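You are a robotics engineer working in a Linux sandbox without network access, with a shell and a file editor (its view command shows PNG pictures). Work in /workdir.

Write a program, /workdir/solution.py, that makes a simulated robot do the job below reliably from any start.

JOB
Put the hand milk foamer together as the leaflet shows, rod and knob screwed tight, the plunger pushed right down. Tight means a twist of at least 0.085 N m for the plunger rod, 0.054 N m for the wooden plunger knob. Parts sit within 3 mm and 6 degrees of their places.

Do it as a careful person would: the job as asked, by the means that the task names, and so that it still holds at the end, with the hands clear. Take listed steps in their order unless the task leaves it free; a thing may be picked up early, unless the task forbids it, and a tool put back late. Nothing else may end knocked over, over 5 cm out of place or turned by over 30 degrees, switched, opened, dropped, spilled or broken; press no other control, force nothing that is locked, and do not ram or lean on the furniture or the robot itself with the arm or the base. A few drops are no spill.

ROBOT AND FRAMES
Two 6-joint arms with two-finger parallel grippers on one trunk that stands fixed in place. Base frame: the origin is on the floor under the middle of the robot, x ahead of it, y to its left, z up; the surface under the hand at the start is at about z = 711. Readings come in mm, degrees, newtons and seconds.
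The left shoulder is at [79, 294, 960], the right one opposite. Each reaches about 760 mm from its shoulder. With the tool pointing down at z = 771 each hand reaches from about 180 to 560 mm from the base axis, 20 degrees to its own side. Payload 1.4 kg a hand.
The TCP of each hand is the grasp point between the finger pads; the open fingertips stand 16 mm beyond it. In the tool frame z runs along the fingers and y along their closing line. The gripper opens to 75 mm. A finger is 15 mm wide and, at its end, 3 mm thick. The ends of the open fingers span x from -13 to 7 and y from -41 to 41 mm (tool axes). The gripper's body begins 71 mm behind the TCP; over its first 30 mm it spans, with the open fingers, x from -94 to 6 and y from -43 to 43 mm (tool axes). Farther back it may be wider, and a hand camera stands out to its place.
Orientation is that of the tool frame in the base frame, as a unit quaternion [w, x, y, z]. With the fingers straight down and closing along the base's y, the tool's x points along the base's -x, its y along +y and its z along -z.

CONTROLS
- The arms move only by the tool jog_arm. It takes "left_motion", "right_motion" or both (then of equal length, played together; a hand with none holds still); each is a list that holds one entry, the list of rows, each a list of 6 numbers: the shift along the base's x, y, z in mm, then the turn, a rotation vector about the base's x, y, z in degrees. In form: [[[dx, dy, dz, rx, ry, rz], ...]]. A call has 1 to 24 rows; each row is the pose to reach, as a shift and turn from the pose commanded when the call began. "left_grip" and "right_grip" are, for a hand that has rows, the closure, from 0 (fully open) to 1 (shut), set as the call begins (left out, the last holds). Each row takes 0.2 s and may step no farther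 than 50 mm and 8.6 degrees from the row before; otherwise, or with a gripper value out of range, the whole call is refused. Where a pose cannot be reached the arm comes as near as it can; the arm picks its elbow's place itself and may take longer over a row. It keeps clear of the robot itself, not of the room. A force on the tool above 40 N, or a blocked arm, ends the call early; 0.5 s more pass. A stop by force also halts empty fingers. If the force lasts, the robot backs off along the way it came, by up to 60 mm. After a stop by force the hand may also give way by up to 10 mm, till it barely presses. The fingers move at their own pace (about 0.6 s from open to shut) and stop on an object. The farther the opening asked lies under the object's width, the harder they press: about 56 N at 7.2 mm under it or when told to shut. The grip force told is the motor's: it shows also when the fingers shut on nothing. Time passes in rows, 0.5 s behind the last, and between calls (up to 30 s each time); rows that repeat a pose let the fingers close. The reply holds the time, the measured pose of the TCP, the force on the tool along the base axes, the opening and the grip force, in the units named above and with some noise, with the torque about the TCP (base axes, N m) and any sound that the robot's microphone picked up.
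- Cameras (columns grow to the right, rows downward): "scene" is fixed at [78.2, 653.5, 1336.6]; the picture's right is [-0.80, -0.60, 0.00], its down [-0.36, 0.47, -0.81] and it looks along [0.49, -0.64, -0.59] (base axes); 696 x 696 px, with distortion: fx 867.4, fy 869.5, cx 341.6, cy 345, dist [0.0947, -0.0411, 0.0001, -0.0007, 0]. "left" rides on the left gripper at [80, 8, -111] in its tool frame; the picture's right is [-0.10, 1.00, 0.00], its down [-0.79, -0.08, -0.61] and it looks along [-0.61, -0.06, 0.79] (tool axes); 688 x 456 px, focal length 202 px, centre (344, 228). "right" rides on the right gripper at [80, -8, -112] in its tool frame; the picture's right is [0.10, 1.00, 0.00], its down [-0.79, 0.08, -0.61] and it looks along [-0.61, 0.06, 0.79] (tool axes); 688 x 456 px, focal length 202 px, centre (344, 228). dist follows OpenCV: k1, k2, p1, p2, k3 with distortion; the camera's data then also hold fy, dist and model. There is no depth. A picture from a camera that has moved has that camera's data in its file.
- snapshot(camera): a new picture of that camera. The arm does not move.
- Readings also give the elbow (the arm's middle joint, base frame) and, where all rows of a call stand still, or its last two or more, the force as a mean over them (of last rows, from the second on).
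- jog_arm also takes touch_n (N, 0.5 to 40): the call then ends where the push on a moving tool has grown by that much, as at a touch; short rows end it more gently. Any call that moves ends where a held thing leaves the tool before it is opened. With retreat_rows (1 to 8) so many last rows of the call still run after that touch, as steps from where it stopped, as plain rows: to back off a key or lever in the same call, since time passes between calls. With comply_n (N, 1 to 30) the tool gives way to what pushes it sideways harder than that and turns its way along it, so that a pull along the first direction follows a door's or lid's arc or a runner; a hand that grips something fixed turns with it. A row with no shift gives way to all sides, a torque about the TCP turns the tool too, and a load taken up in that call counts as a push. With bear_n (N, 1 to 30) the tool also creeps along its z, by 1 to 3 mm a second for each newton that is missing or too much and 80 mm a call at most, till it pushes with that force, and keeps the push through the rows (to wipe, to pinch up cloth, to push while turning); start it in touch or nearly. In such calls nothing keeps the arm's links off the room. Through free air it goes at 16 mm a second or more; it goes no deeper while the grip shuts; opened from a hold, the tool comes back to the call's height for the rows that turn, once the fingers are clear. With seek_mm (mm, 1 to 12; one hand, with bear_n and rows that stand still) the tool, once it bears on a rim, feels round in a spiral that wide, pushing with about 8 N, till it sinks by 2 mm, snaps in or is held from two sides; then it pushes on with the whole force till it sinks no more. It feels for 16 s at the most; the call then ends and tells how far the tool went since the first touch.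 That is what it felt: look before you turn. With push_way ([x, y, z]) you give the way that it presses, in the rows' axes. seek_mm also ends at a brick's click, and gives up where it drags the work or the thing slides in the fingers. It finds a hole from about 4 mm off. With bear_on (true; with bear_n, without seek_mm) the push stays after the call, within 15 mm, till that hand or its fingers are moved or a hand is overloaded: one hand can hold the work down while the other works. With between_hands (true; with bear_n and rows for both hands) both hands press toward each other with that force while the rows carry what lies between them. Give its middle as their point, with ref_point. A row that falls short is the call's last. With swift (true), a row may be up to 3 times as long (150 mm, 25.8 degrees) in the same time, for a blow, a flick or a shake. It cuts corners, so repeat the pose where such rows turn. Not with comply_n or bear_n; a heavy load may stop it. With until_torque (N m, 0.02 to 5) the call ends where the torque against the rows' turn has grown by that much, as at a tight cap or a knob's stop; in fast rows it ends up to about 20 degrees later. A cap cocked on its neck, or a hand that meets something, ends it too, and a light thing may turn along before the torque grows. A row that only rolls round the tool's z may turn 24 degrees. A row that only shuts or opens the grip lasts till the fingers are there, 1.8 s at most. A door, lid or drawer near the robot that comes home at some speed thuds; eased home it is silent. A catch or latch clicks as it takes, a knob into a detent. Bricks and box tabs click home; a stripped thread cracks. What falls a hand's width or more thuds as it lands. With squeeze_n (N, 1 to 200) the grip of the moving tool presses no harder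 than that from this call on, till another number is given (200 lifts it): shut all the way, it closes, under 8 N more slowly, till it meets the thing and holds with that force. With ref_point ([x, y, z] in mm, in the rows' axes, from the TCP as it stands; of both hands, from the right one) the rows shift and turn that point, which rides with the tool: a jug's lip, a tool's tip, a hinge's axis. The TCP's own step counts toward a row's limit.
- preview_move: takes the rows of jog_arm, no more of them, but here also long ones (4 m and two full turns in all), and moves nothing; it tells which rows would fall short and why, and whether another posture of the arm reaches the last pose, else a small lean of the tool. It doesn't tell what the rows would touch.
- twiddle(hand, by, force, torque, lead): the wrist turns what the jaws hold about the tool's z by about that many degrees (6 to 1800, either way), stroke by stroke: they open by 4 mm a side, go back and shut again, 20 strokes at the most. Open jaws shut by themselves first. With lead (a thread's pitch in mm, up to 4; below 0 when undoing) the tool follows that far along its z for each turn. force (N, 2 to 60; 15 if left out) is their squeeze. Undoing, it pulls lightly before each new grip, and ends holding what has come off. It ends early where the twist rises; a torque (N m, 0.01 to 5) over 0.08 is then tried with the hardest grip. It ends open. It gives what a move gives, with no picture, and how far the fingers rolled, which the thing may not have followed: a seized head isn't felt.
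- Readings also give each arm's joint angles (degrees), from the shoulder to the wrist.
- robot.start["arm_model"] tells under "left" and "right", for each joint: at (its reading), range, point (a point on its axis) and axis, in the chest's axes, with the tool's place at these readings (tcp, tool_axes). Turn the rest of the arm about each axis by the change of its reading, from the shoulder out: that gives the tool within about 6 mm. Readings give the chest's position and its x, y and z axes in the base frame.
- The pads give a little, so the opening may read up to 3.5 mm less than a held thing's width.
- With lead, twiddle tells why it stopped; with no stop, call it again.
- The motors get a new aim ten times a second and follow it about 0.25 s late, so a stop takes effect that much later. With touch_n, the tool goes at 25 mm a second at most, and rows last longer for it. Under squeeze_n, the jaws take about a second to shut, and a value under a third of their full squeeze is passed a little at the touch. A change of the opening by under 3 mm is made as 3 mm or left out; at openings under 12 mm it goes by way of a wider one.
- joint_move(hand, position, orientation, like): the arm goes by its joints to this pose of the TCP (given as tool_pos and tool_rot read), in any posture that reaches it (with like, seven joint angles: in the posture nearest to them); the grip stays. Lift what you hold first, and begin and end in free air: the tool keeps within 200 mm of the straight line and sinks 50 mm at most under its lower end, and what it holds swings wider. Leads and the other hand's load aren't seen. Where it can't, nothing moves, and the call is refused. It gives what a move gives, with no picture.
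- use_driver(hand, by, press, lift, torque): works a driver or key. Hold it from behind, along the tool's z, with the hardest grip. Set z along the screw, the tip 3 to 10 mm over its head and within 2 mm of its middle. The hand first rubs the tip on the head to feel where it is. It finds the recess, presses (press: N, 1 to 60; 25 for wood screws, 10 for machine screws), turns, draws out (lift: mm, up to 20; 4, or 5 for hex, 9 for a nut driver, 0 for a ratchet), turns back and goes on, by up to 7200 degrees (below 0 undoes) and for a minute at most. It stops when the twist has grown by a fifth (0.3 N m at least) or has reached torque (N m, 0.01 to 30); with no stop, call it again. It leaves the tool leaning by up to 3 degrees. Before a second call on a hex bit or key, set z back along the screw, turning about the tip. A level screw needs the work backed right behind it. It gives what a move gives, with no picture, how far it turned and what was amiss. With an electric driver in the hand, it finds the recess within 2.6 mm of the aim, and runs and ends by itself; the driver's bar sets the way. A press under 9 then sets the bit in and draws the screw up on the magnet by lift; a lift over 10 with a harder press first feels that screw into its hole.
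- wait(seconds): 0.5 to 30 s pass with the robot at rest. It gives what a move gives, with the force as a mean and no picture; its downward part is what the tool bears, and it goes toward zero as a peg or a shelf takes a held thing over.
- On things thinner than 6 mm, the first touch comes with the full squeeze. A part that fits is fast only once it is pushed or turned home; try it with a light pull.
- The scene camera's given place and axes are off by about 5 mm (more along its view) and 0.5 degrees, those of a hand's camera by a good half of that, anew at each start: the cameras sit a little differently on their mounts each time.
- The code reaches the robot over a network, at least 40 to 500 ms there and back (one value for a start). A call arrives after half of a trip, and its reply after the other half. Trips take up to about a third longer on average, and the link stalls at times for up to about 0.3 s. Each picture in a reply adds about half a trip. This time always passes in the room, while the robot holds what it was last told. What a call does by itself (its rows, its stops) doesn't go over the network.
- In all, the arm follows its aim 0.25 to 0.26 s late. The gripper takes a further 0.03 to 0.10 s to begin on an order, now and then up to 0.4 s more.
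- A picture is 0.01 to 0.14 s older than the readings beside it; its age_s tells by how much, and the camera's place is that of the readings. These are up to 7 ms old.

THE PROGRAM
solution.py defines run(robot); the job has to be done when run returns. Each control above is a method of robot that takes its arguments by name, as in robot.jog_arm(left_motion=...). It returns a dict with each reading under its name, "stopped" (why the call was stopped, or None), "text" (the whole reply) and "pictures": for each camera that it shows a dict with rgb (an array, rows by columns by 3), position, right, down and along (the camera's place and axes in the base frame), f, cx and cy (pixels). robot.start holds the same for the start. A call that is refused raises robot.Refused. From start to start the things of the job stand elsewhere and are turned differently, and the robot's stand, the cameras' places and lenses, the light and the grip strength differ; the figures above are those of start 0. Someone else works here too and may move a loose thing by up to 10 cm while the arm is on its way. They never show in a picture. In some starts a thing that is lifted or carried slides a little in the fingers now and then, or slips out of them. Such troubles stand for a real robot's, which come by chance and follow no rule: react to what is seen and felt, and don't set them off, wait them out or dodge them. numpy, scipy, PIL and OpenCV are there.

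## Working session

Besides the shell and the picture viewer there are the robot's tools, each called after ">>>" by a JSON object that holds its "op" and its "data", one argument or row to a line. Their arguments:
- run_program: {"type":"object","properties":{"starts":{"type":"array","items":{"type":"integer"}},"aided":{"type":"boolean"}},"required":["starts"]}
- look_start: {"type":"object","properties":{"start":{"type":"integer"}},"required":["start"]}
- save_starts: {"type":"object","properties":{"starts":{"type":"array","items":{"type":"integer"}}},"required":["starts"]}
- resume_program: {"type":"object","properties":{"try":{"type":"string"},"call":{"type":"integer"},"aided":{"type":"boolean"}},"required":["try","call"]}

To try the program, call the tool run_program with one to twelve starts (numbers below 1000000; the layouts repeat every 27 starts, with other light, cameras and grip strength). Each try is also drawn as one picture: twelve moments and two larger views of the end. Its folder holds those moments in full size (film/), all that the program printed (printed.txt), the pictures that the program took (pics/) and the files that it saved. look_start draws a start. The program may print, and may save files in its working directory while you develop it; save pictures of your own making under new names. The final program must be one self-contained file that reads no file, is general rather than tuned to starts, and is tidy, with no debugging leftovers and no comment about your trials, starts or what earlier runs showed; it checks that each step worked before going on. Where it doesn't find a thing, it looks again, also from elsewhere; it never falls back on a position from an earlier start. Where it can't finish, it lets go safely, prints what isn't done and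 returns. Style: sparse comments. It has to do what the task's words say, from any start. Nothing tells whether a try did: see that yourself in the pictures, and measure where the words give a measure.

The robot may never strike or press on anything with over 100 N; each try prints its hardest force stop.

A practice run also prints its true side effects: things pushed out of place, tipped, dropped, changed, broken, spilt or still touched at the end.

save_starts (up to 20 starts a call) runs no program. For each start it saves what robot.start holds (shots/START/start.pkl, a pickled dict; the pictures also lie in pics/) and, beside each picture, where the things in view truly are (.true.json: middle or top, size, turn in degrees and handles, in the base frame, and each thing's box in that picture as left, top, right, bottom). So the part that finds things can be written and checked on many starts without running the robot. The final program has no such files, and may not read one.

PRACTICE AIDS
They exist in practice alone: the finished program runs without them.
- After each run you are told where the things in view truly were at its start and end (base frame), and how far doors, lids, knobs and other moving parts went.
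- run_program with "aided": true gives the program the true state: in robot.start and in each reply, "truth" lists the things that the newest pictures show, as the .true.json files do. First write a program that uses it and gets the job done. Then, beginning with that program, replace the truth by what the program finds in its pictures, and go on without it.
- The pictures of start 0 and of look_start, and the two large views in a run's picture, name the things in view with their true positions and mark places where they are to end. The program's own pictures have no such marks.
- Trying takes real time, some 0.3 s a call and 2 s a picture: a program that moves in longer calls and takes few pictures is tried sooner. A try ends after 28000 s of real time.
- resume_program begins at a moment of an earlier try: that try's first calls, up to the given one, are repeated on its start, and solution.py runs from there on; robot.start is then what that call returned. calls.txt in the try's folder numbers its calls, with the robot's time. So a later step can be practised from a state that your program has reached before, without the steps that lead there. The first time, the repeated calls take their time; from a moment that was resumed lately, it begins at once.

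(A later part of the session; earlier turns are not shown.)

```bash
cd /workdir; cat runs/046_start2/trace.txt | cut -c1-200
```

```text
[170] LOCATE spacer True 6 (527,-142,720) t90 s38 m- @(528,-147,707)t90
[170] LOCATE rod True 6 (443,-402,719) t92 s33 m- @(500,-365,704)t92
[170] LOCATE beaker True 6 (544,162,741) t90 s40 m- @(554,215,706)t90
[170] LOCATE knob True 6 (467,-14,724) t90 s57 m- @(464,-1,705)t60
[170] LOCATE holder True 6 (517,87,711) t0 s41 m- @(518,87,711)
[185] INSPECT spacer (528,-141,720) (-0.17,-0.98,0.00) @(528,-147,707)t90
[185] INSPECT rod (448,-409,719) (0.77,0.64,-0.05) @(500,-365,704)t92
[185] INSPECT beaker (542,160,741) (0.08,1.00,-0.00) @(554,215,706)t90
[203] INSPECT knob (470,-7,718) (-0.66,0.56,0.50) @(464,-1,705)t60
[203] INSPECT holder (517,88,711) (-0.00,0.00,1.00) @(518,87,711)
== cp 203 spacer t=562.2
Setback: no hand can get at the spacer
Setback: no hand can get at the spacer
Setback: no hand can get at the spacer
Setback: no hand can get at the spacer
RESULT spacer no hand can get at the spacer (526,-141,720) @(528,-147,707)t90
== cp 203 rod t=562.2
[217] took rod rod r123 w 4.3 tilt90 m60 s38 @(498,-365,725)t92
[220] brought (492,-30,744) tilt93 m71 s36 @(554,-8,727)t94
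[228] down rod (494,-29,719) (492,-35,719) @(557,-10,706)t92
[228] INSPECT rod (492,-35,719) (0.93,0.37,-0.04) @(557,-10,706)t92
[239] took rod rod r123 w 4.6 tilt91 m73 s34 @(554,-12,723)t93
[241] brought (494,-31,742) tilt93 m72 s31 @(556,-9,727)t95
Setback: the right arm cannot reach
[244] brought (488,-33,738) tilt95 m78 s32 @(551,-9,720)t95
[258] down rod (494,-30,719) (490,-31,719) @(555,-9,705)t92
[258] INSPECT rod (490,-31,719) (0.94,0.34,-0.04) @(555,-9,705)t92
[269] took rod rod r123 w 4.6 tilt90 m68 s29 @(554,-10,730)t92
[274] brought (450,-234,737) tilt92 m60 s39 @(450,-297,724)t95
[282] JUMP rod (5,10,0) 0° s51 now (456,-224,719) t93 @(451,-296,705)t92
[282] down rod (453,-233,719) (457,-221,719) @(451,-296,705)t92
[282] INSPECT rod (457,-221,719) (-0.05,-1.00,-0.04) @(451,-296,705)t92
[294] took rod rod r62 w 4.8 tilt89 m72 s41 @(456,-295,728)t92
[298] brought (549,-14,727) tilt2 m95 s49 @(551,-14,731)t4
[312] down rod (556,-6,711) (553,-7,711) @(551,-11,711)
[312] INSPECT rod (553,-7,711) (0.00,-0.00,1.00) @(551,-11,711)
RESULT rod None (553,-7,711) @(551,-11,711)
== cp 312 beaker t=764.1
[316] JUMP beaker (5,-1,0) 0° s59 now (547,159,741) t90 @(554,215,706)t90
[323] took beaker bea l60 w 59.4 tilt90 m87 s64 @(552,215,722)t90
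[326] brought (564,198,720) tilt3 m87 s74 @(568,196,718)t3
[341] down beaker (574,194,711) (571,195,711) @(573,193,711)
[341] INSPECT beaker (571,195,711) (-0.00,-0.00,1.00) @(573,193,711)
RESULT beaker None (571,195,711) @(573,193,711)
== cp 341 knob t=818.1
[358] took knob kno r30 w 25.5 tilt60 m100 s62 @(463,-3,730)t60
[360] brought (435,6,734) tilt0 m100 s62 @(438,5,733)t1
[367] down knob (436,6,711) (435,7,711) @(438,6,711)
[384] INSPECT knob (435,7,711) (0.00,0.00,1.00) @(438,6,711)
RESULT knob None (435,7,711) @(438,6,711)
== cp 384 holder t=920.0
RESULT holder None (516,89,711) @(518,87,711)
== cp 384 end t=920.0
```

```bash
cd /workdir; ls; wc -l src/*; cat src/g_job.py
```

```text
dev
pics
runs
shots
solution.py
src
src_ctx4
src_ctx6
src_r33
src_r34
src_r36
src_r37
src_r38
src_r39
src_r41
src_r46
start0
view
   366 src/a_geometry.py
   248 src/b_vision.py
   256 src/c_arm.py
   346 src/d_world.py
   274 src/e_finder.py
   338 src/f_handling.py
   282 src/g_job.py
  2110 total


# ---------------------------------------------------------------- the job

# What goes on what: the heights of the target's mouth and of the seat, the play at the mouth and in the seat.
Fit = collections.namedtuple('Fit', 'target mouth seat play slack')
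FITS = {
    'beaker': Fit('holder', 40, 5, 1.6, 0.8),
    'black disc': Fit('plate', 37, 8.7, 1.1, 0.12),
    'spacer': Fit('plate', 37, 13.7, 1.1, 0.12),
    'red disc': Fit('plate', 37, 23.7, 1.1, 0.12),
    'rod': Fit('plate', 37, 35, 1.1, 0.1),
    'plate': Fit('beaker', 115, 5, 1.6, 1.0),
    'lid': Fit('rod', 133, 73.3, 1.1, 0.25),
    'knob': Fit('rod', 133, 130, 1.1, 0.05),
}
# The turn that runs a thread down, with some to spare, and the part's height when it is home.
THREADS = {'rod': (2400, 29), 'knob': (2300, 125)}
# How far from its shoulder a hand can work, by its pitch.
REACH = (0, 15, 30, 45), (440, 490, 550, 610)
# The tilts from which things come upright by themselves.
SELF_RIGHTING = {'holder': 8, 'beaker': 10, 'spacer': 45, 'knob': 15}


class Job:
    def __init__(self, robot):
        self.world = World(robot)
        self.finder = Finder(self.world)
        self.hands = Hands(self.world, self.finder)
        self.turned, self.rod_tight = {'rod': 0, 'knob': 0}, False

    def free_spots(self, body):
        """Places on the table where a thing fits, its present one first, and the gap that each leaves round it."""
        w, edge = self.world, max(body.shape.radius, 20) + 5
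        spots = box_points(np.arange(w.front + edge, w.back - edge, 8), np.arange(w.left_end - edge, -430, -6), [TABLE])
        spots = np.vstack([[*body.point()[:2], TABLE], spots])
        gap = w.gaps(body, spots)
        gap[0] *= not self.overhangs(body, 3)
        return spots, gap

    def overhangs(self, body, by=9):
        return body.shape.radius - self.world.inside(body.point()) > by

    @staticmethod
    def best_spots(spots, merit):
        chosen = []
        while len(chosen) < 12 and merit.max() > -np.inf:
            chosen.append(Errand(spots[merit.argmax()], (0, 22), []))
            merit = np.where(norm(spots - chosen[-1].goal, axis=1) > 35, merit, -np.inf)
        return chosen

    def shoulder_distances(self, spots):
        return np.array([norm((spots - arm.shoulder)[:, :2], axis=1) for arm in self.world.arms])

    def work_spots(self, body, guests, later, stay):
        """Where to build on a thing: under a hand that can turn there, within reach of the guests that go on it, and
        not in the way to these or to the things taken later. stay is the merit of leaving it where it is."""
        w = self.world
        spots, gap = self.free_spots(body)
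        far = self.shoulder_distances(spots)
        near, height = far.min(0), 120 if body is w['holder'] else 40
        merit = np.minimum(gap, 45) / 3 - np.maximum(near - 400, 0) / 6 - np.maximum(330 - near, 0) / 6
        merit -= np.maximum(body.shape.radius + 16 - w.inside(spots), 0) / 3
        merit += stay * (norm(spots - spots[0], axis=1) < (1 if stay > 0 else 30))
        merit[(gap < 8) | (near > 470)] = -np.inf
        for shape, T in w.fixtures.values():
            room = np.min([shape.distance(carry(inverse(T), spots + h * UP)) for h in (200, 330)], 0)
            merit -= np.maximum(130 - room, 0) / 2
        if body is not w['holder']:
            merit -= np.maximum(150 - norm(spots - w['holder'].point(), axis=1), 0) / 6
            merit -= 14 * (self.shoulder_distances(w['holder'].point()[None])[far.argmin(0), 0] > 610)
        keep = np.flatnonzero(merit > -np.inf)
        hand = np.vstack([PALM_SKIN[::2], *both_fingers(FINGER_SKIN[::3], 60)])
        for name in guests + later:
            best = np.full(len(keep), -25.0)
            for way in self.hands.ways(w[name])[:60] if w[name].root().known else ():
                X = carry(way.pose, hand)
                room = np.maximum(norm(X[:, None, :2] - spots[keep, :2], axis=2) - body.shape.radius,
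                                  X[:, 2:] - TABLE - height).min(0)
                reach = np.interp(way.pitch, *REACH)
                stretch = np.clip(far[w.arms.index(way.arm), keep] - reach + 60, 0, 60) * (name in guests)
                best = np.maximum(best, way.merit - 1.2 * np.maximum(25 - room, 0) - stretch / 4)
            merit[keep] += best
        return self.best_spots(spots, merit)

    def relay_spots(self, body):
        spots, gap = self.free_spots(body)
        merit = np.minimum(gap, 50) - self.shoulder_distances(spots).max(0) / 2
        return self.best_spots(spots, np.where(gap > 10, merit, -np.inf))

    def clear_spots(self, body):
        """Roomy places to stand a thing up in; failing that, to let it lean, or to lay it down another way round."""
        spots, gap = self.free_spots(body)
        merit = np.minimum(gap, 60) + np.minimum(self.world.inside(spots), 70) / 2
        merit[(gap < 10) | (norm(spots - spots[0], axis=1) < 30)] = -np.inf
        errands = [errand for far in self.shoulder_distances(spots)
                   for errand in self.best_spots(spots, merit - np.abs(far - 390) / 4)[:4]]
        leans = sorted({0, SELF_RIGHTING.get(body.name, 0), *FALLEN.get(body.name, ())})
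        return [errand._replace(lean=lean) for lean in leans if lean < body.tilt() + 5 for errand in errands]

    def put_away(self):
        if self.hands.held:
            self.hands.set_down(self.clear_spots(self.hands.held))

    def find(self, part):
        """Finds the thing that a part belongs to if it is lost, and stands it up if it has fallen over."""
        body = part.root()
        for _ in range(5):
            self.finder.find(body)
            if body.tilt() < TIPPED:
                return
            if self.hands.held is not body:
                self.put_away()
                self.hands.take(body, self.clear_spots(body))
            self.put_away()
            self.finder.inspect(body)
        raise Trouble(f'the {body.name} will not stand up')

    def station(self, name, guests, later, stay=12):
        """Puts a thing where it can be built on."""
        body, hands = self.world[name], self.hands
        self.find(body)
        spots = self.work_spots(body, guests, later, stay)
        if not spots:
            raise Trouble(f'there is no room to build on the {name}')
        if not hands.held and norm(spots[0].goal - body.point()) < 5:
            return
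        spots += self.relay_spots(body)
        if not hands.held:
            hands.take(body, spots)
        hands.set_down(spots)
        if self.shoulder_distances(body.point()[None]).min() > 475:
            raise Trouble(f'the {name} is still too far away')

    def fetch(self, body, errand):
        """Brings a thing over its goal, by way of the table where no one grip will do. False if that fails."""
        hands = self.hands
        for _ in range(2):
            self.find(body)
            if not hands.held:
                hands.take(body, [errand] + self.relay_spots(body))
            if hands.bring(errand):
                return True
            hands.set_down(self.relay_spots(body))
        return False

    def fit(self, name):
        w, hands, fit = self.world, self.hands, FITS[name]
        body, target = w[name], w[fit.target]
        seated = target, frame(fit.seat * UP), [fit.slack, fit.slack, 0.3, 0.15, 0.15, 1]
        self.find(target)
        # What has left the fingers right over its seat may have fallen into place.
        if body.parent is None and norm(body.seen_from(target)[:2]) < 15:
            body.put(*seated)
            target.jolt(3)
        if body.parent is target:
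            return self.finder.confirm_seat(body)
        if hands.held is body and self.overhangs(target.root()):
            hands.set_down(self.relay_spots(body))
        if hands.held is not body and (hands.held or self.overhangs(target.root())):
            self.station(target.root().name, [name], [], -100)
        mates = [b for b in w.group(target.root()) if b.name != 'handle']
        if not self.fetch(body, Errand(target.point(fit.mouth), (fit.seat - fit.mouth, 18), mates)):
            self.station(target.root().name, [name], [], -100)
            raise Trouble(f'the {name} could not be brought to the {target.name}')
        above = max(2.5, 1.5 - hands.way.low)
        self.finder.confirm(hands.way.arm, target)
        hands.enter(target, fit)
        if name not in THREADS and hands.lower(target, fit.seat + above + 8 * (name == 'lid'), fit.slack + 0.3) > 8:
            hands.withdraw(target, fit)
        if name == 'lid':
            hands.lower(w['beaker'], 107.3 + above, None)
        body.put(*seated)
        hands.let_go()
        target.jolt(1)
        self.finder.confirm_seat(body)

    def reach_round(self, name, low, width):
        """Puts an open hand round a part; first moves the work if no hand can turn it where it stands."""
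        part = self.world[name]
        self.find(part)
        sweep = None if self.hands.held or self.overhangs(part.root()) else self.hands.sweep(part, low, width, (0, 15))
        if sweep is None:
            self.station(part.root().name, [], [], -100)
            raise Trouble(f'there was no room to turn the {name}')
        self.hands.go_round(sweep)
        return sweep

    def turn(self, sweep, press, angle):
        part, name = sweep.part, sweep.part.name
        angle, twist = self.hands.stroke(sweep, press, angle)
        self.turned[name] += angle
        total, home = THREADS[name]
        height = np.interp(self.turned[name], [0, total - 150], [FITS[name].seat, home])
        part.put(part.parent, frame(height * UP), part.play)
        self.finder.confirm(sweep.arm, part)
        if self.overhangs(part.root()):
            raise Trouble(f'the {part.root().name} has crept to the edge of the table')
        return angle, twist

    def run_down(self, sweep):
        name = sweep.part.name
        while self.turned[name] < THREADS[name][0]:
            self.turn(sweep, 7, max(THREADS[name][0] - self.turned[name] + 5, 110))

    def tighten(self, sweep, presses, twist):
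        """Turns a part, pressed down, till what it is screwed to slips on its base; that slip limits the twist.
        The press grows within the given range for as long as the twist is not met."""
        name, total, met = sweep.part.name, 0, 0
        for count in range(10):
            angle, felt = self.turn(sweep, np.interp(count - met, (2, 9), presses), 70)
            total, met = total + angle, met + (felt > twist)
            if met >= 2 and total > 130:
                return
        self.turned[name] = THREADS[name][0] - 400
        raise Trouble(f'the {name} is not tight')

    def screw_rod(self):
        shaft = self.reach_round('rod', 84, 6.2)
        self.run_down(shaft)
        foot = self.hands.sweep(shaft.part, 14, 14, (-20,))
        if foot:
            self.hands.go_round(foot)
            self.tighten(foot, (28, 33), 0.105)
            self.rod_tight = True
        else:
            # The fingers slip on the thin shaft; the rest of the twist comes later, through the knob.
            self.tighten(shaft, (18, 22), 0.045)

    def screw_knob(self):
        sweep = self.reach_round('knob', 5, 26.7)
        self.run_down(sweep)
        self.tighten(sweep, *(((18, 23), 0.075) if self.rod_tight else ((22, 25), 0.1)))
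        self.hands.open_and_rise(sweep.arm, opened(sweep.width))
        self.finder.confirm_seat(sweep.part)

    def leave(self):
        self.put_away()
        for arm in self.world.arms:
            self.world.park(arm)

    def steps(self):
        stack = ['black disc', 'spacer', 'red disc', 'rod']
        return [
            ('finding the parts', self.finder.survey),
            ('setting out the holder', self.station, 'holder', ['beaker', 'lid', 'knob'], ['plate'] + stack),
            ('the beaker in the holder', self.fit, 'beaker'),
            ('setting out the foot plate', self.station, 'plate', stack, []),
            *((f'the {name} on the stud', self.fit, name) for name in stack),
            ('screwing the rod tight', self.screw_rod),
            ('the plunger in the beaker', self.fit, 'plate'),
            ('the lid over the rod', self.fit, 'lid'),
            ('the knob on the rod', self.fit, 'knob'),
            ('screwing the knob tight', self.screw_knob),
        ]

    def attempt(self, step, *args):
        """Tries a step several times. Gives what went wrong last, or None if it worked."""
        troubles = []
        while len(troubles) < 9 and (len(troubles) < 4 or len(set(troubles[-4:])) > 1):
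            try:
                if self.hands.held:
                    self.hands.check_grip(0.5)
                return step(*args)
            except (Trouble, self.world.robot.Refused) as error:
                troubles.append(str(error))
                print('Setback:', error)
        return troubles[-1]


def run(robot):
    job = Job(robot)
    steps = job.steps()
    for number, (_, step, *args) in enumerate(steps):
        trouble = job.attempt(step, *args)
        if trouble:
            print(f'Giving up: {trouble}. Not done:', '; '.join(label for label, *_ in steps[number:]))
            break
    else:
        print('The foamer is put together.')
    if job.attempt(job.leave):
        print('The hands could not be taken clear.')
```

```bash
cd /workdir; cat src/f_handling.py
```

```text
# ---------------------------------------------------------------- picking up, fitting and putting down

# Where a thing is gripped: the part, the height of the fingers' lowest corner on it, and its width there.
HOLDS = {
    'holder': (('holder', 12, 67.5), ('handle', 62, 16.6)),
    'beaker': (('beaker', 85, 60),),
    'plate': (('plate', 1.2, 52),),
    'black disc': (('black disc', -5, 52),),
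    'spacer': (('spacer', 1.2, 17.8),),
    'red disc': (('red disc', -5, 52),),
    'rod': (('rod', 100, 6.2),),
    'lid': (('lid', 15.5, 22),),
    'knob': (('knob', 5, 26.7),),
}
FINGER_EDGES = 6.5, -5.9
SQUEEZE = {'holder': 200, 'handle': 200, 'rod': 45}
# Where a hole is felt for: along and across the camera's view, which tells distance least well.
PROBES = ((0, 0), (-1, 0), (1, 0), (-2, 0), (2, 0), (0, 0), (-3, 0), (3, 0), (-0.5, 1), (0.5, -1), (1.5, 1), (-1.5, -1),
          (-4, 0), (4, 0))
Way = collections.namedtuple('Way', 'merit arm pitch part low width pose')
Errand = collections.namedtuple('Errand', 'goal rises ignore lean', defaults=[0])
Sweep = collections.namedtuple('Sweep', 'angle arm part low width grip home')


def hold(low, pitch):
    """The tool's pose on an upright thing, with the fingers' lowest corner at the height low."""
    across = pitch / 7.5 - 1
    drop = max((edge - across) * np.sin(pitch * RAD) for edge in FINGER_EDGES)
    return frame((low + drop) * UP, attitude(0, pitch)) @ inverse(frame([across, 0, 16]))


def opened(width, by=22):
    return min(FULL_WIDTH, width + by)


class Hands:
    def __init__(self, world, finder):
        self.world, self.finder = world, finder
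        self.spot = Body(world.belief, 'table')
        self.way, self.held = None, None

    def ways(self, body):
        """All ways to grip a thing where it stands, best first."""
        w, found = self.world, []
        holds = HOLDS['rod' if w['rod'].parent is body else body.name]
        if body.tilt() > TIPPED:
            return self.fallen_ways(*holds[-1])
        for name, low, width in holds:
            part = w[name]
            low = max(low, TABLE + 1.2 - part.point()[2])
            for arm, pitch in itertools.product(w.arms, (0, 15, 30, 45)):
                for merit, T in w.stances(arm, part.point(), hold(low, pitch), (0, 45), width=opened(width),
                                          between=w.group(part) if name == 'plate' else [part]):
                    if body.name == 'holder':
                        in_line = abs(T[:3, 1] @ unit(w['handle'].point() - body.point()))
                        merit += 3 * in_line if name == 'handle' else -5 if in_line < 0.7 else -np.inf
                    if merit > -np.inf:
                        found.append(Way(merit - pitch / 6, arm, pitch, part, low, width, T))
        return sorted(found, key=lambda way: -way.merit)

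    def fallen_ways(self, name, low, width):
        """The ways to grip a part that has fallen over; their pitch is the one that the hand has with it upright."""
        w, part, found = self.world, self.world[name], []
        axis, pad = part.pose()[:3, 2], part.point(low + 7)
        tips = box_points(FINGER_EDGES, np.array([-1, 1]) * (opened(width) / 2 + 2), [16])
        for side, pitch, roll in itertools.product((1, -1), range(-30, 61, 15), range(-60, 61, 15)):
            R = rot(roll * axis) @ attitude(np.arctan2(side * axis[1], side * axis[0]) / RAD, pitch)
            lean, pitch = np.arccos(np.clip(-R[2, 2], -1, 1)) / RAD, pitch + side * part.tilt()
            depth = max(9, (TABLE + 1.2 - carry(frame(pad, R), tips)[:, 2].min()) / -R[2, 2])
            if lean < 62 and depth < (14.5 if roll else 17):
                option = -(lean ** 2 + pitch ** 2) / 200, frame(pad, R) @ frame(-depth * UP)
                found += [Way(merit, arm, pitch, part, low, width, T) for arm in w.arms
                          for merit, T in w.usable(arm, [option], (0, 45), width=opened(width), between=[part])]
        return sorted(found, key=lambda way: -way.merit)

    def choose(self, body, errands):
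        """The best way to grip a thing for the first of these errands that can be done, and the path to there."""
        w, kinds = self.world, {}
        for way in self.ways(body):
            kinds.setdefault((way.arm, way.pitch, way.part), way)
        for goal, rises, ignore, lean in errands:
            rated = []
            for way in kinds.values():
                there = w.stances(way.arm, goal, body.righted(lean) @ inverse(body.pose()) @ way.pose, rises,
                                  width=opened(way.width, 16), ignore=ignore + w.group(body))
                rated += [way._replace(merit=way.merit + merit) for merit, _ in there[:1]]
            for way in sorted(rated, key=lambda way: -way.merit):
                path = w.plan(way.arm, shifted(way.pose, 45 * UP), width=opened(way.width))
                if path:
                    return way, path
                del kinds[way.arm, way.pitch, way.part]
        raise Trouble(f'no hand can get at the {body.name}')

    def take(self, body, errands):
        way, path = self.choose(body, errands)
        w, arm, part = self.world, way.arm, way.part
        grip = shifted(way.pose, -part.point(way.low))
        w.make_room(arm)
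        w.go(arm, path, opened(way.width))
        for rise in (16, 0):
            self.finder.confirm(arm, part)
            if norm(part.point(way.low) + grip[:3, 3] - way.pose[:3, 3]) > 12:
                raise Moved(f'the {body.name} stands aside')
            arm.slide(shifted(grip, part.point(way.low) + rise * UP), 10 if rise else 6)
        for _ in range(4):
            self.finder.confirm(arm, part)
            miss = part.point(way.low) + grip[:3, 3] - arm.pose()[:3, 3]
            if norm(miss * [1, 1, 1.4]) < 1.7:
                break
            arm.inch(arm.pose()[:3, 3], miss)
        self.shut(arm, part, way.width, SQUEEZE.get(part.name, 30))
        if body.tilt() > TIPPED:
            self.square_up(arm, part, way.low + 7)
        base, self.way, self.held = body.parent, way, body
        body.hand_to(arm)
        arm.slide(shifted(arm.pose(), 24 * UP), 6)
        if base:
            base.jolt(3)
        self.check_grip(1.0, carried=True)

    @staticmethod
    def square_up(arm, part, height):
        """Takes in that the shutting fingers have turned a lying part square to them."""
        axis, across = part.pose()[:3, 2], arm.pose()[:3, 1]
        part.root().move(turned(np.eye(4), swing(axis, axis - across * (axis @ across)), part.point(height)))

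    def shut(self, arm, part, width, squeeze):
        arm.grip(0, squeeze_n=squeeze)
        if not -4.5 < arm.width - width < 2.5:
            self.open_and_rise(arm, opened(width))
            part.jolt(4)
            raise Trouble(f'the fingers missed the {part.name}')

    def check_grip(self, shaken=0.0, *restless, carried=False):
        """Looks how the held thing lies in the fingers, or finds that it has gone."""
        w, way, body = self.world, self.way, self.held
        if way.arm.width < way.width - 4.5:
            body.settle(0)
            body.known = False
            self.let_go()
            raise Trouble(f'the {body.name} slipped out of the fingers')
        for amount in (shaken, 1, 2):
            if amount:
                body.loosen(amount * np.array([1.5, 1.5, 1.5, 1.5, 2, 1]), carry(inverse(body.local()), 10 * UP))
            w.look(way.arm, *[body] * (amount > 0), *restless, carried=carried)
            if w.match(body) > FOUND:
                return

    def bring(self, errand):
        """Carries the held thing to the highest of the errand's rises over its goal; False if that is out of reach.
        Over other parts, a thing that can slide far in the fingers is given room for that."""
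        w, way, arm, body, (goal, rises, ignore, lean) = self.world, self.way, self.way.arm, self.held, errand
        may_slide = bool(ignore) and way.part.shape.height - way.low > 25
        grip = inverse(body.pose()) @ arm.pose()
        floor = TABLE + (norm(grip[:3, 3]) + body.shape.radius + 15) * (body.tilt() - lean > TIPPED)
        stances = w.stances(arm, goal, body.righted(lean) @ grip, rises, ignore=ignore, width=opened(way.width, 16))
        # A thing that stays lying is easiest to stand up later with its top toward the arm.
        stances.sort(key=lambda s: 12 * (s[1] @ inverse(grip))[:2, 2] @ unit((goal - arm.shoulder)[:2]) - s[0])
        for _, T in stances[:6]:
            higher = shifted(T, (rises[-1] + 16) * UP)
            roomy = may_slide and arm.solve(higher, 1) is not None and w.clearance(arm, higher)[0] > MARGIN_LOADED
            path = roomy and w.plan(arm, higher) or w.plan(arm, shifted(T, rises[-1] * UP), floor)
            if path:
                w.make_room(arm)
                w.go(arm, path)
                self.check_grip(0.5, carried=True)
                return True
        return False

    def open_and_rise(self, arm, width):
        arm.grip(width, squeeze_n=200)
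        above = self.world.raised(arm, arm.pose(), arm.pose()[2, 3] + 45)
        if above is not None:
            arm.slide(above)

    def let_go(self):
        way, self.way, self.held = self.way, None, None
        self.open_and_rise(way.arm, opened(way.width, 16))

    def set_down(self, errands):
        """Puts the held thing on the first of these places that is in reach."""
        arm, body = self.way.arm, self.held
        errand = next((errand for errand in errands if self.bring(errand)), None)
        if errand is None:
            raise Trouble(f'there is no room to put the {body.name} down')
        self.spot.put(None, shifted(body.righted(errand.lean), errand.goal), np.zeros(6))
        self.hover(self.spot, 0, 3, 4 * UP)
        self.check_grip()
        arm.inch(body.point(), (self.spot.point()[2] - 1.5 - body.point()[2]) * UP, learn=False)
        body.settle(1.5, errand.lean * (errand.lean in FALLEN.get(body.name, ())))
        self.let_go()
        self.finder.confirm(arm, body)

    def over(self, target, height):
        """The tool's pose that holds its load on the target's axis at that height."""
        foot = self.held.point()
        T = turned(self.way.arm.pose(), swing(self.held.pose()[:3, 2], target.pose()[:3, 2]), foot)
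        return shifted(T, target.point(height) - foot)

    def hover(self, target, height, within, aside=0.0):
        arm, body = self.way.arm, self.held
        for count in range(7):
            miss = target.point(height) + aside - body.point()
            lean = rotvec(swing(body.pose()[:3, 2], target.pose()[:3, 2]))
            if norm(miss[:2]) < within and abs(miss[2]) < 1 and norm(lean) < 1.5:
                return
            if (norm(miss) > 5 or norm(lean) > 2.5) and count < 3:
                arm.slide(shifted(self.over(target, height + 2), aside), 4)
                self.check_grip()
            else:
                arm.inch(body.point(), miss * min(1, 5 / norm(miss)), lean)

    def watch(self, target, dragged, play=None):
        """Looks at the held thing after it has touched its target. Gives where its foot is on the target."""
        target.jolt(dragged)
        if play:
            self.held.tie(target, play)
        self.check_grip(0, target.root())
        return self.held.seen_from(target)

    def sink(self, target, mouth, enough):
        """Lets the held thing down on the target's mouth while it goes deeper. Gives where its foot gets to."""
        foot, least = self.held.seen_from(target), 0.2
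        for count in itertools.count():
            self.way.arm.inch(self.held.point(), -np.clip(foot[2] - mouth + 4, 4, 7) * UP, learn=False)
            foot = self.watch(target, 1.2)
            depth = mouth - foot[2]
            if not (least < depth < enough or count == 0 and depth < -1):
                return foot
            least = max(depth + 1.5, least)

    def caught(self, target, fit):
        """Lifts the held thing to see whether the plunger comes along, and sets it back unless that stays behind.
        Gives None if the picture does not tell."""
        w, arm, body = self.world, self.way.arm, self.held
        start = arm.pose()
        arm.slide(shifted(start, (25 if target is w['plate'] else 42) * UP), 6)
        plunger = w.group(target) if target is w['plate'] else [target]
        stayed, risen = w.compare(w.snap(arm), plunger, body.point() - target.point(fit.seat))
        verdict = True if risen > max(stayed, 0.33) else False if stayed > max(risen, 0.22) else None
        if verdict is not False:
            arm.slide(start, 4)
            arm.inch(body.point(), np.clip(fit.seat - 1.5 - body.seen_from(target)[2], -5, 0) * UP, learn=False)
        self.watch(target, 2.5)
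        return verdict

    def enter(self, target, fit):
        """Feels for the target's mouth with the held thing, at one point after another, till it goes on."""
        arm, body, start, unsure, drift = self.way.arm, self.held, target.point(), 0, np.zeros(3)
        threaded = fit.mouth - fit.seat < 5
        view = unit((body.point() - arm.camera()[:3, 3]) * [1, 1, 0])
        for count, (along, across) in enumerate(PROBES):
            aside = fit.play * (along * view + across * np.cross(UP, view)) - 0.6 * drift
            aim = target, fit.mouth + 2 + 1.5 * threaded, 0.45 * fit.play, aside
            self.hover(*aim)
            self.watch(target, 0.5)
            self.hover(*aim)
            foot = self.sink(target, fit.mouth, min(5.5, 0.7 * (fit.mouth - fit.seat)))
            # The soft arm strays sideways as it presses; later probes allow for that.
            drift += (np.clip(body.point() - target.point() - aside, -4, 4) * [1, 1, 0] - drift) / (count + 1)
            verdict = self.caught(target, fit) if threaded else fit.mouth - foot[2] > 5.5 or None
            unsure += verdict is None and foot[2] - fit.seat < 1.1 and norm(foot[:2]) < 1.8
            if verdict or unsure == 3:
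                return
            if verdict is None:
                arm.inch(body.point(), (3 + np.clip(fit.mouth - foot[2], 1, 4)) * UP, learn=False)
                self.watch(target, 0.7)
            if norm(target.point() - start) > 20:
                break
            if count % 4 == 2:
                arm.slide(self.over(target, fit.mouth + 15), 6)
                self.check_grip(0.7)
        self.withdraw(target, fit)

    def withdraw(self, target, fit):
        self.way.arm.slide(self.over(target, fit.mouth + 15), 6)
        raise Trouble(f'the {self.held.name} does not go on the {target.name}')

    def lower(self, target, height, play):
        """Slides the held thing along the target's axis down to that height. Gives how far short it stays."""
        now = self.held.seen_from(target)[2]
        for _ in range(2 + int((now - height) / 30)):
            if now > height + 1.5:
                self.way.arm.slide(self.over(target, max(height, now - 35)), 4)
                now = self.watch(target, 1.5, play)[2]
        return now - height

    def arc(self, arm, about, angle, step, shift=0):
        start, shares = arm.pose(), np.linspace(0, 1, int(abs(angle) / step) + 2)[1:]
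        path = [arm.solve(shifted(turned(start, rot(UP * angle * t), about), shift * t)) for t in shares]
        return list(itertools.takewhile(lambda q: q is not None, path))

    def sweep(self, part, low, width, pitches):
        """The widest clear sweep of a hand round a part that it grips at the height low, or None."""
        w, best = self.world, None
        for arm, pitch in itertools.product(w.arms, pitches):
            ahead = np.arctan2(*(part.point() - arm.shoulder)[1::-1]) / RAD
            grips = [frame(R=rot([0, 0, ahead + yaw])) @ hold(low, pitch) for yaw in range(-105, 106, 10)]
            poses = [shifted(grip, part.point()) for grip in grips]
            outward, angle = unit((part.point() - arm.shoulder) * [1, 1, 0]), -10
            for grip, T, gap in zip(grips, poses, w.clearance(arm, poses, opened(width), between=[part])):
                fine = gap > 10 and all(arm.solve(shifted(T, d), 1) is not None for d in (8 * outward, -6 * UP))
                angle = angle + 10 if fine else -10
                above = [shifted(T, h * UP) for h in np.linspace(10, part.shape.height - low + 25, 5)]
                if (angle > (best.angle if best else 20) and arm.solve(above[-1], 1) is not None
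                        and w.clearance(arm, above, opened(width), between=[part]).min() > 7):
                    best = Sweep(angle, arm, part, low, width, grip, part.point())
        return best

    def go_round(self, sweep):
        self.world.make_room(sweep.arm)
        self.world.travel(sweep.arm, shifted(sweep.grip, sweep.part.point() + 18 * UP), width=opened(sweep.width))
        self.finder.confirm(sweep.arm, sweep.part)

    def stroke(self, sweep, press, angle):
        """Turns a part clockwise while pressing it down, and swings back open. Gives the turn and the twist met."""
        arm, part, angle = sweep.arm, sweep.part, min(angle, sweep.angle)
        arm.slide(shifted(sweep.grip, part.point()), 6)
        self.shut(arm, part, sweep.width, 200)
        start, swift, twists = arm.pose(), angle > 100, []
        axis = carry(start, carry(inverse(start), part.point(sweep.low + 8)) * [1, 0, 1])
        # The work tends to creep over the table, so each long stroke draws it back a little.
        homeward = (sweep.home - part.point()) * [1, 1, 0] * swift
        path = self.arc(arm, axis, -angle, 11 if swift else 4, homeward / max(3, norm(homeward) / 3))
        arm.lean(0, press)
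        for piece in np.array_split(path, 1 if swift else 3) if len(path) > 2 else ():
            arm.follow(piece, turn=13, press=press, rest=False, swift=swift)
            twists.append(arm.torque[2])
        arm.lean(press, 0)
        arm.grip(opened(sweep.width))
        back = rotvec(start[:3, :3] @ arm.pose()[:3, :3].T)[2] % 360
        part.jolt(2.5)
        if not twists or back > 300:
            raise Trouble(f'the {part.name} is out of reach')
        arm.follow(self.arc(arm, axis, back, 14) or [arm.q], turn=16, swift=True)
        return back, np.mean(twists[-2:])
```

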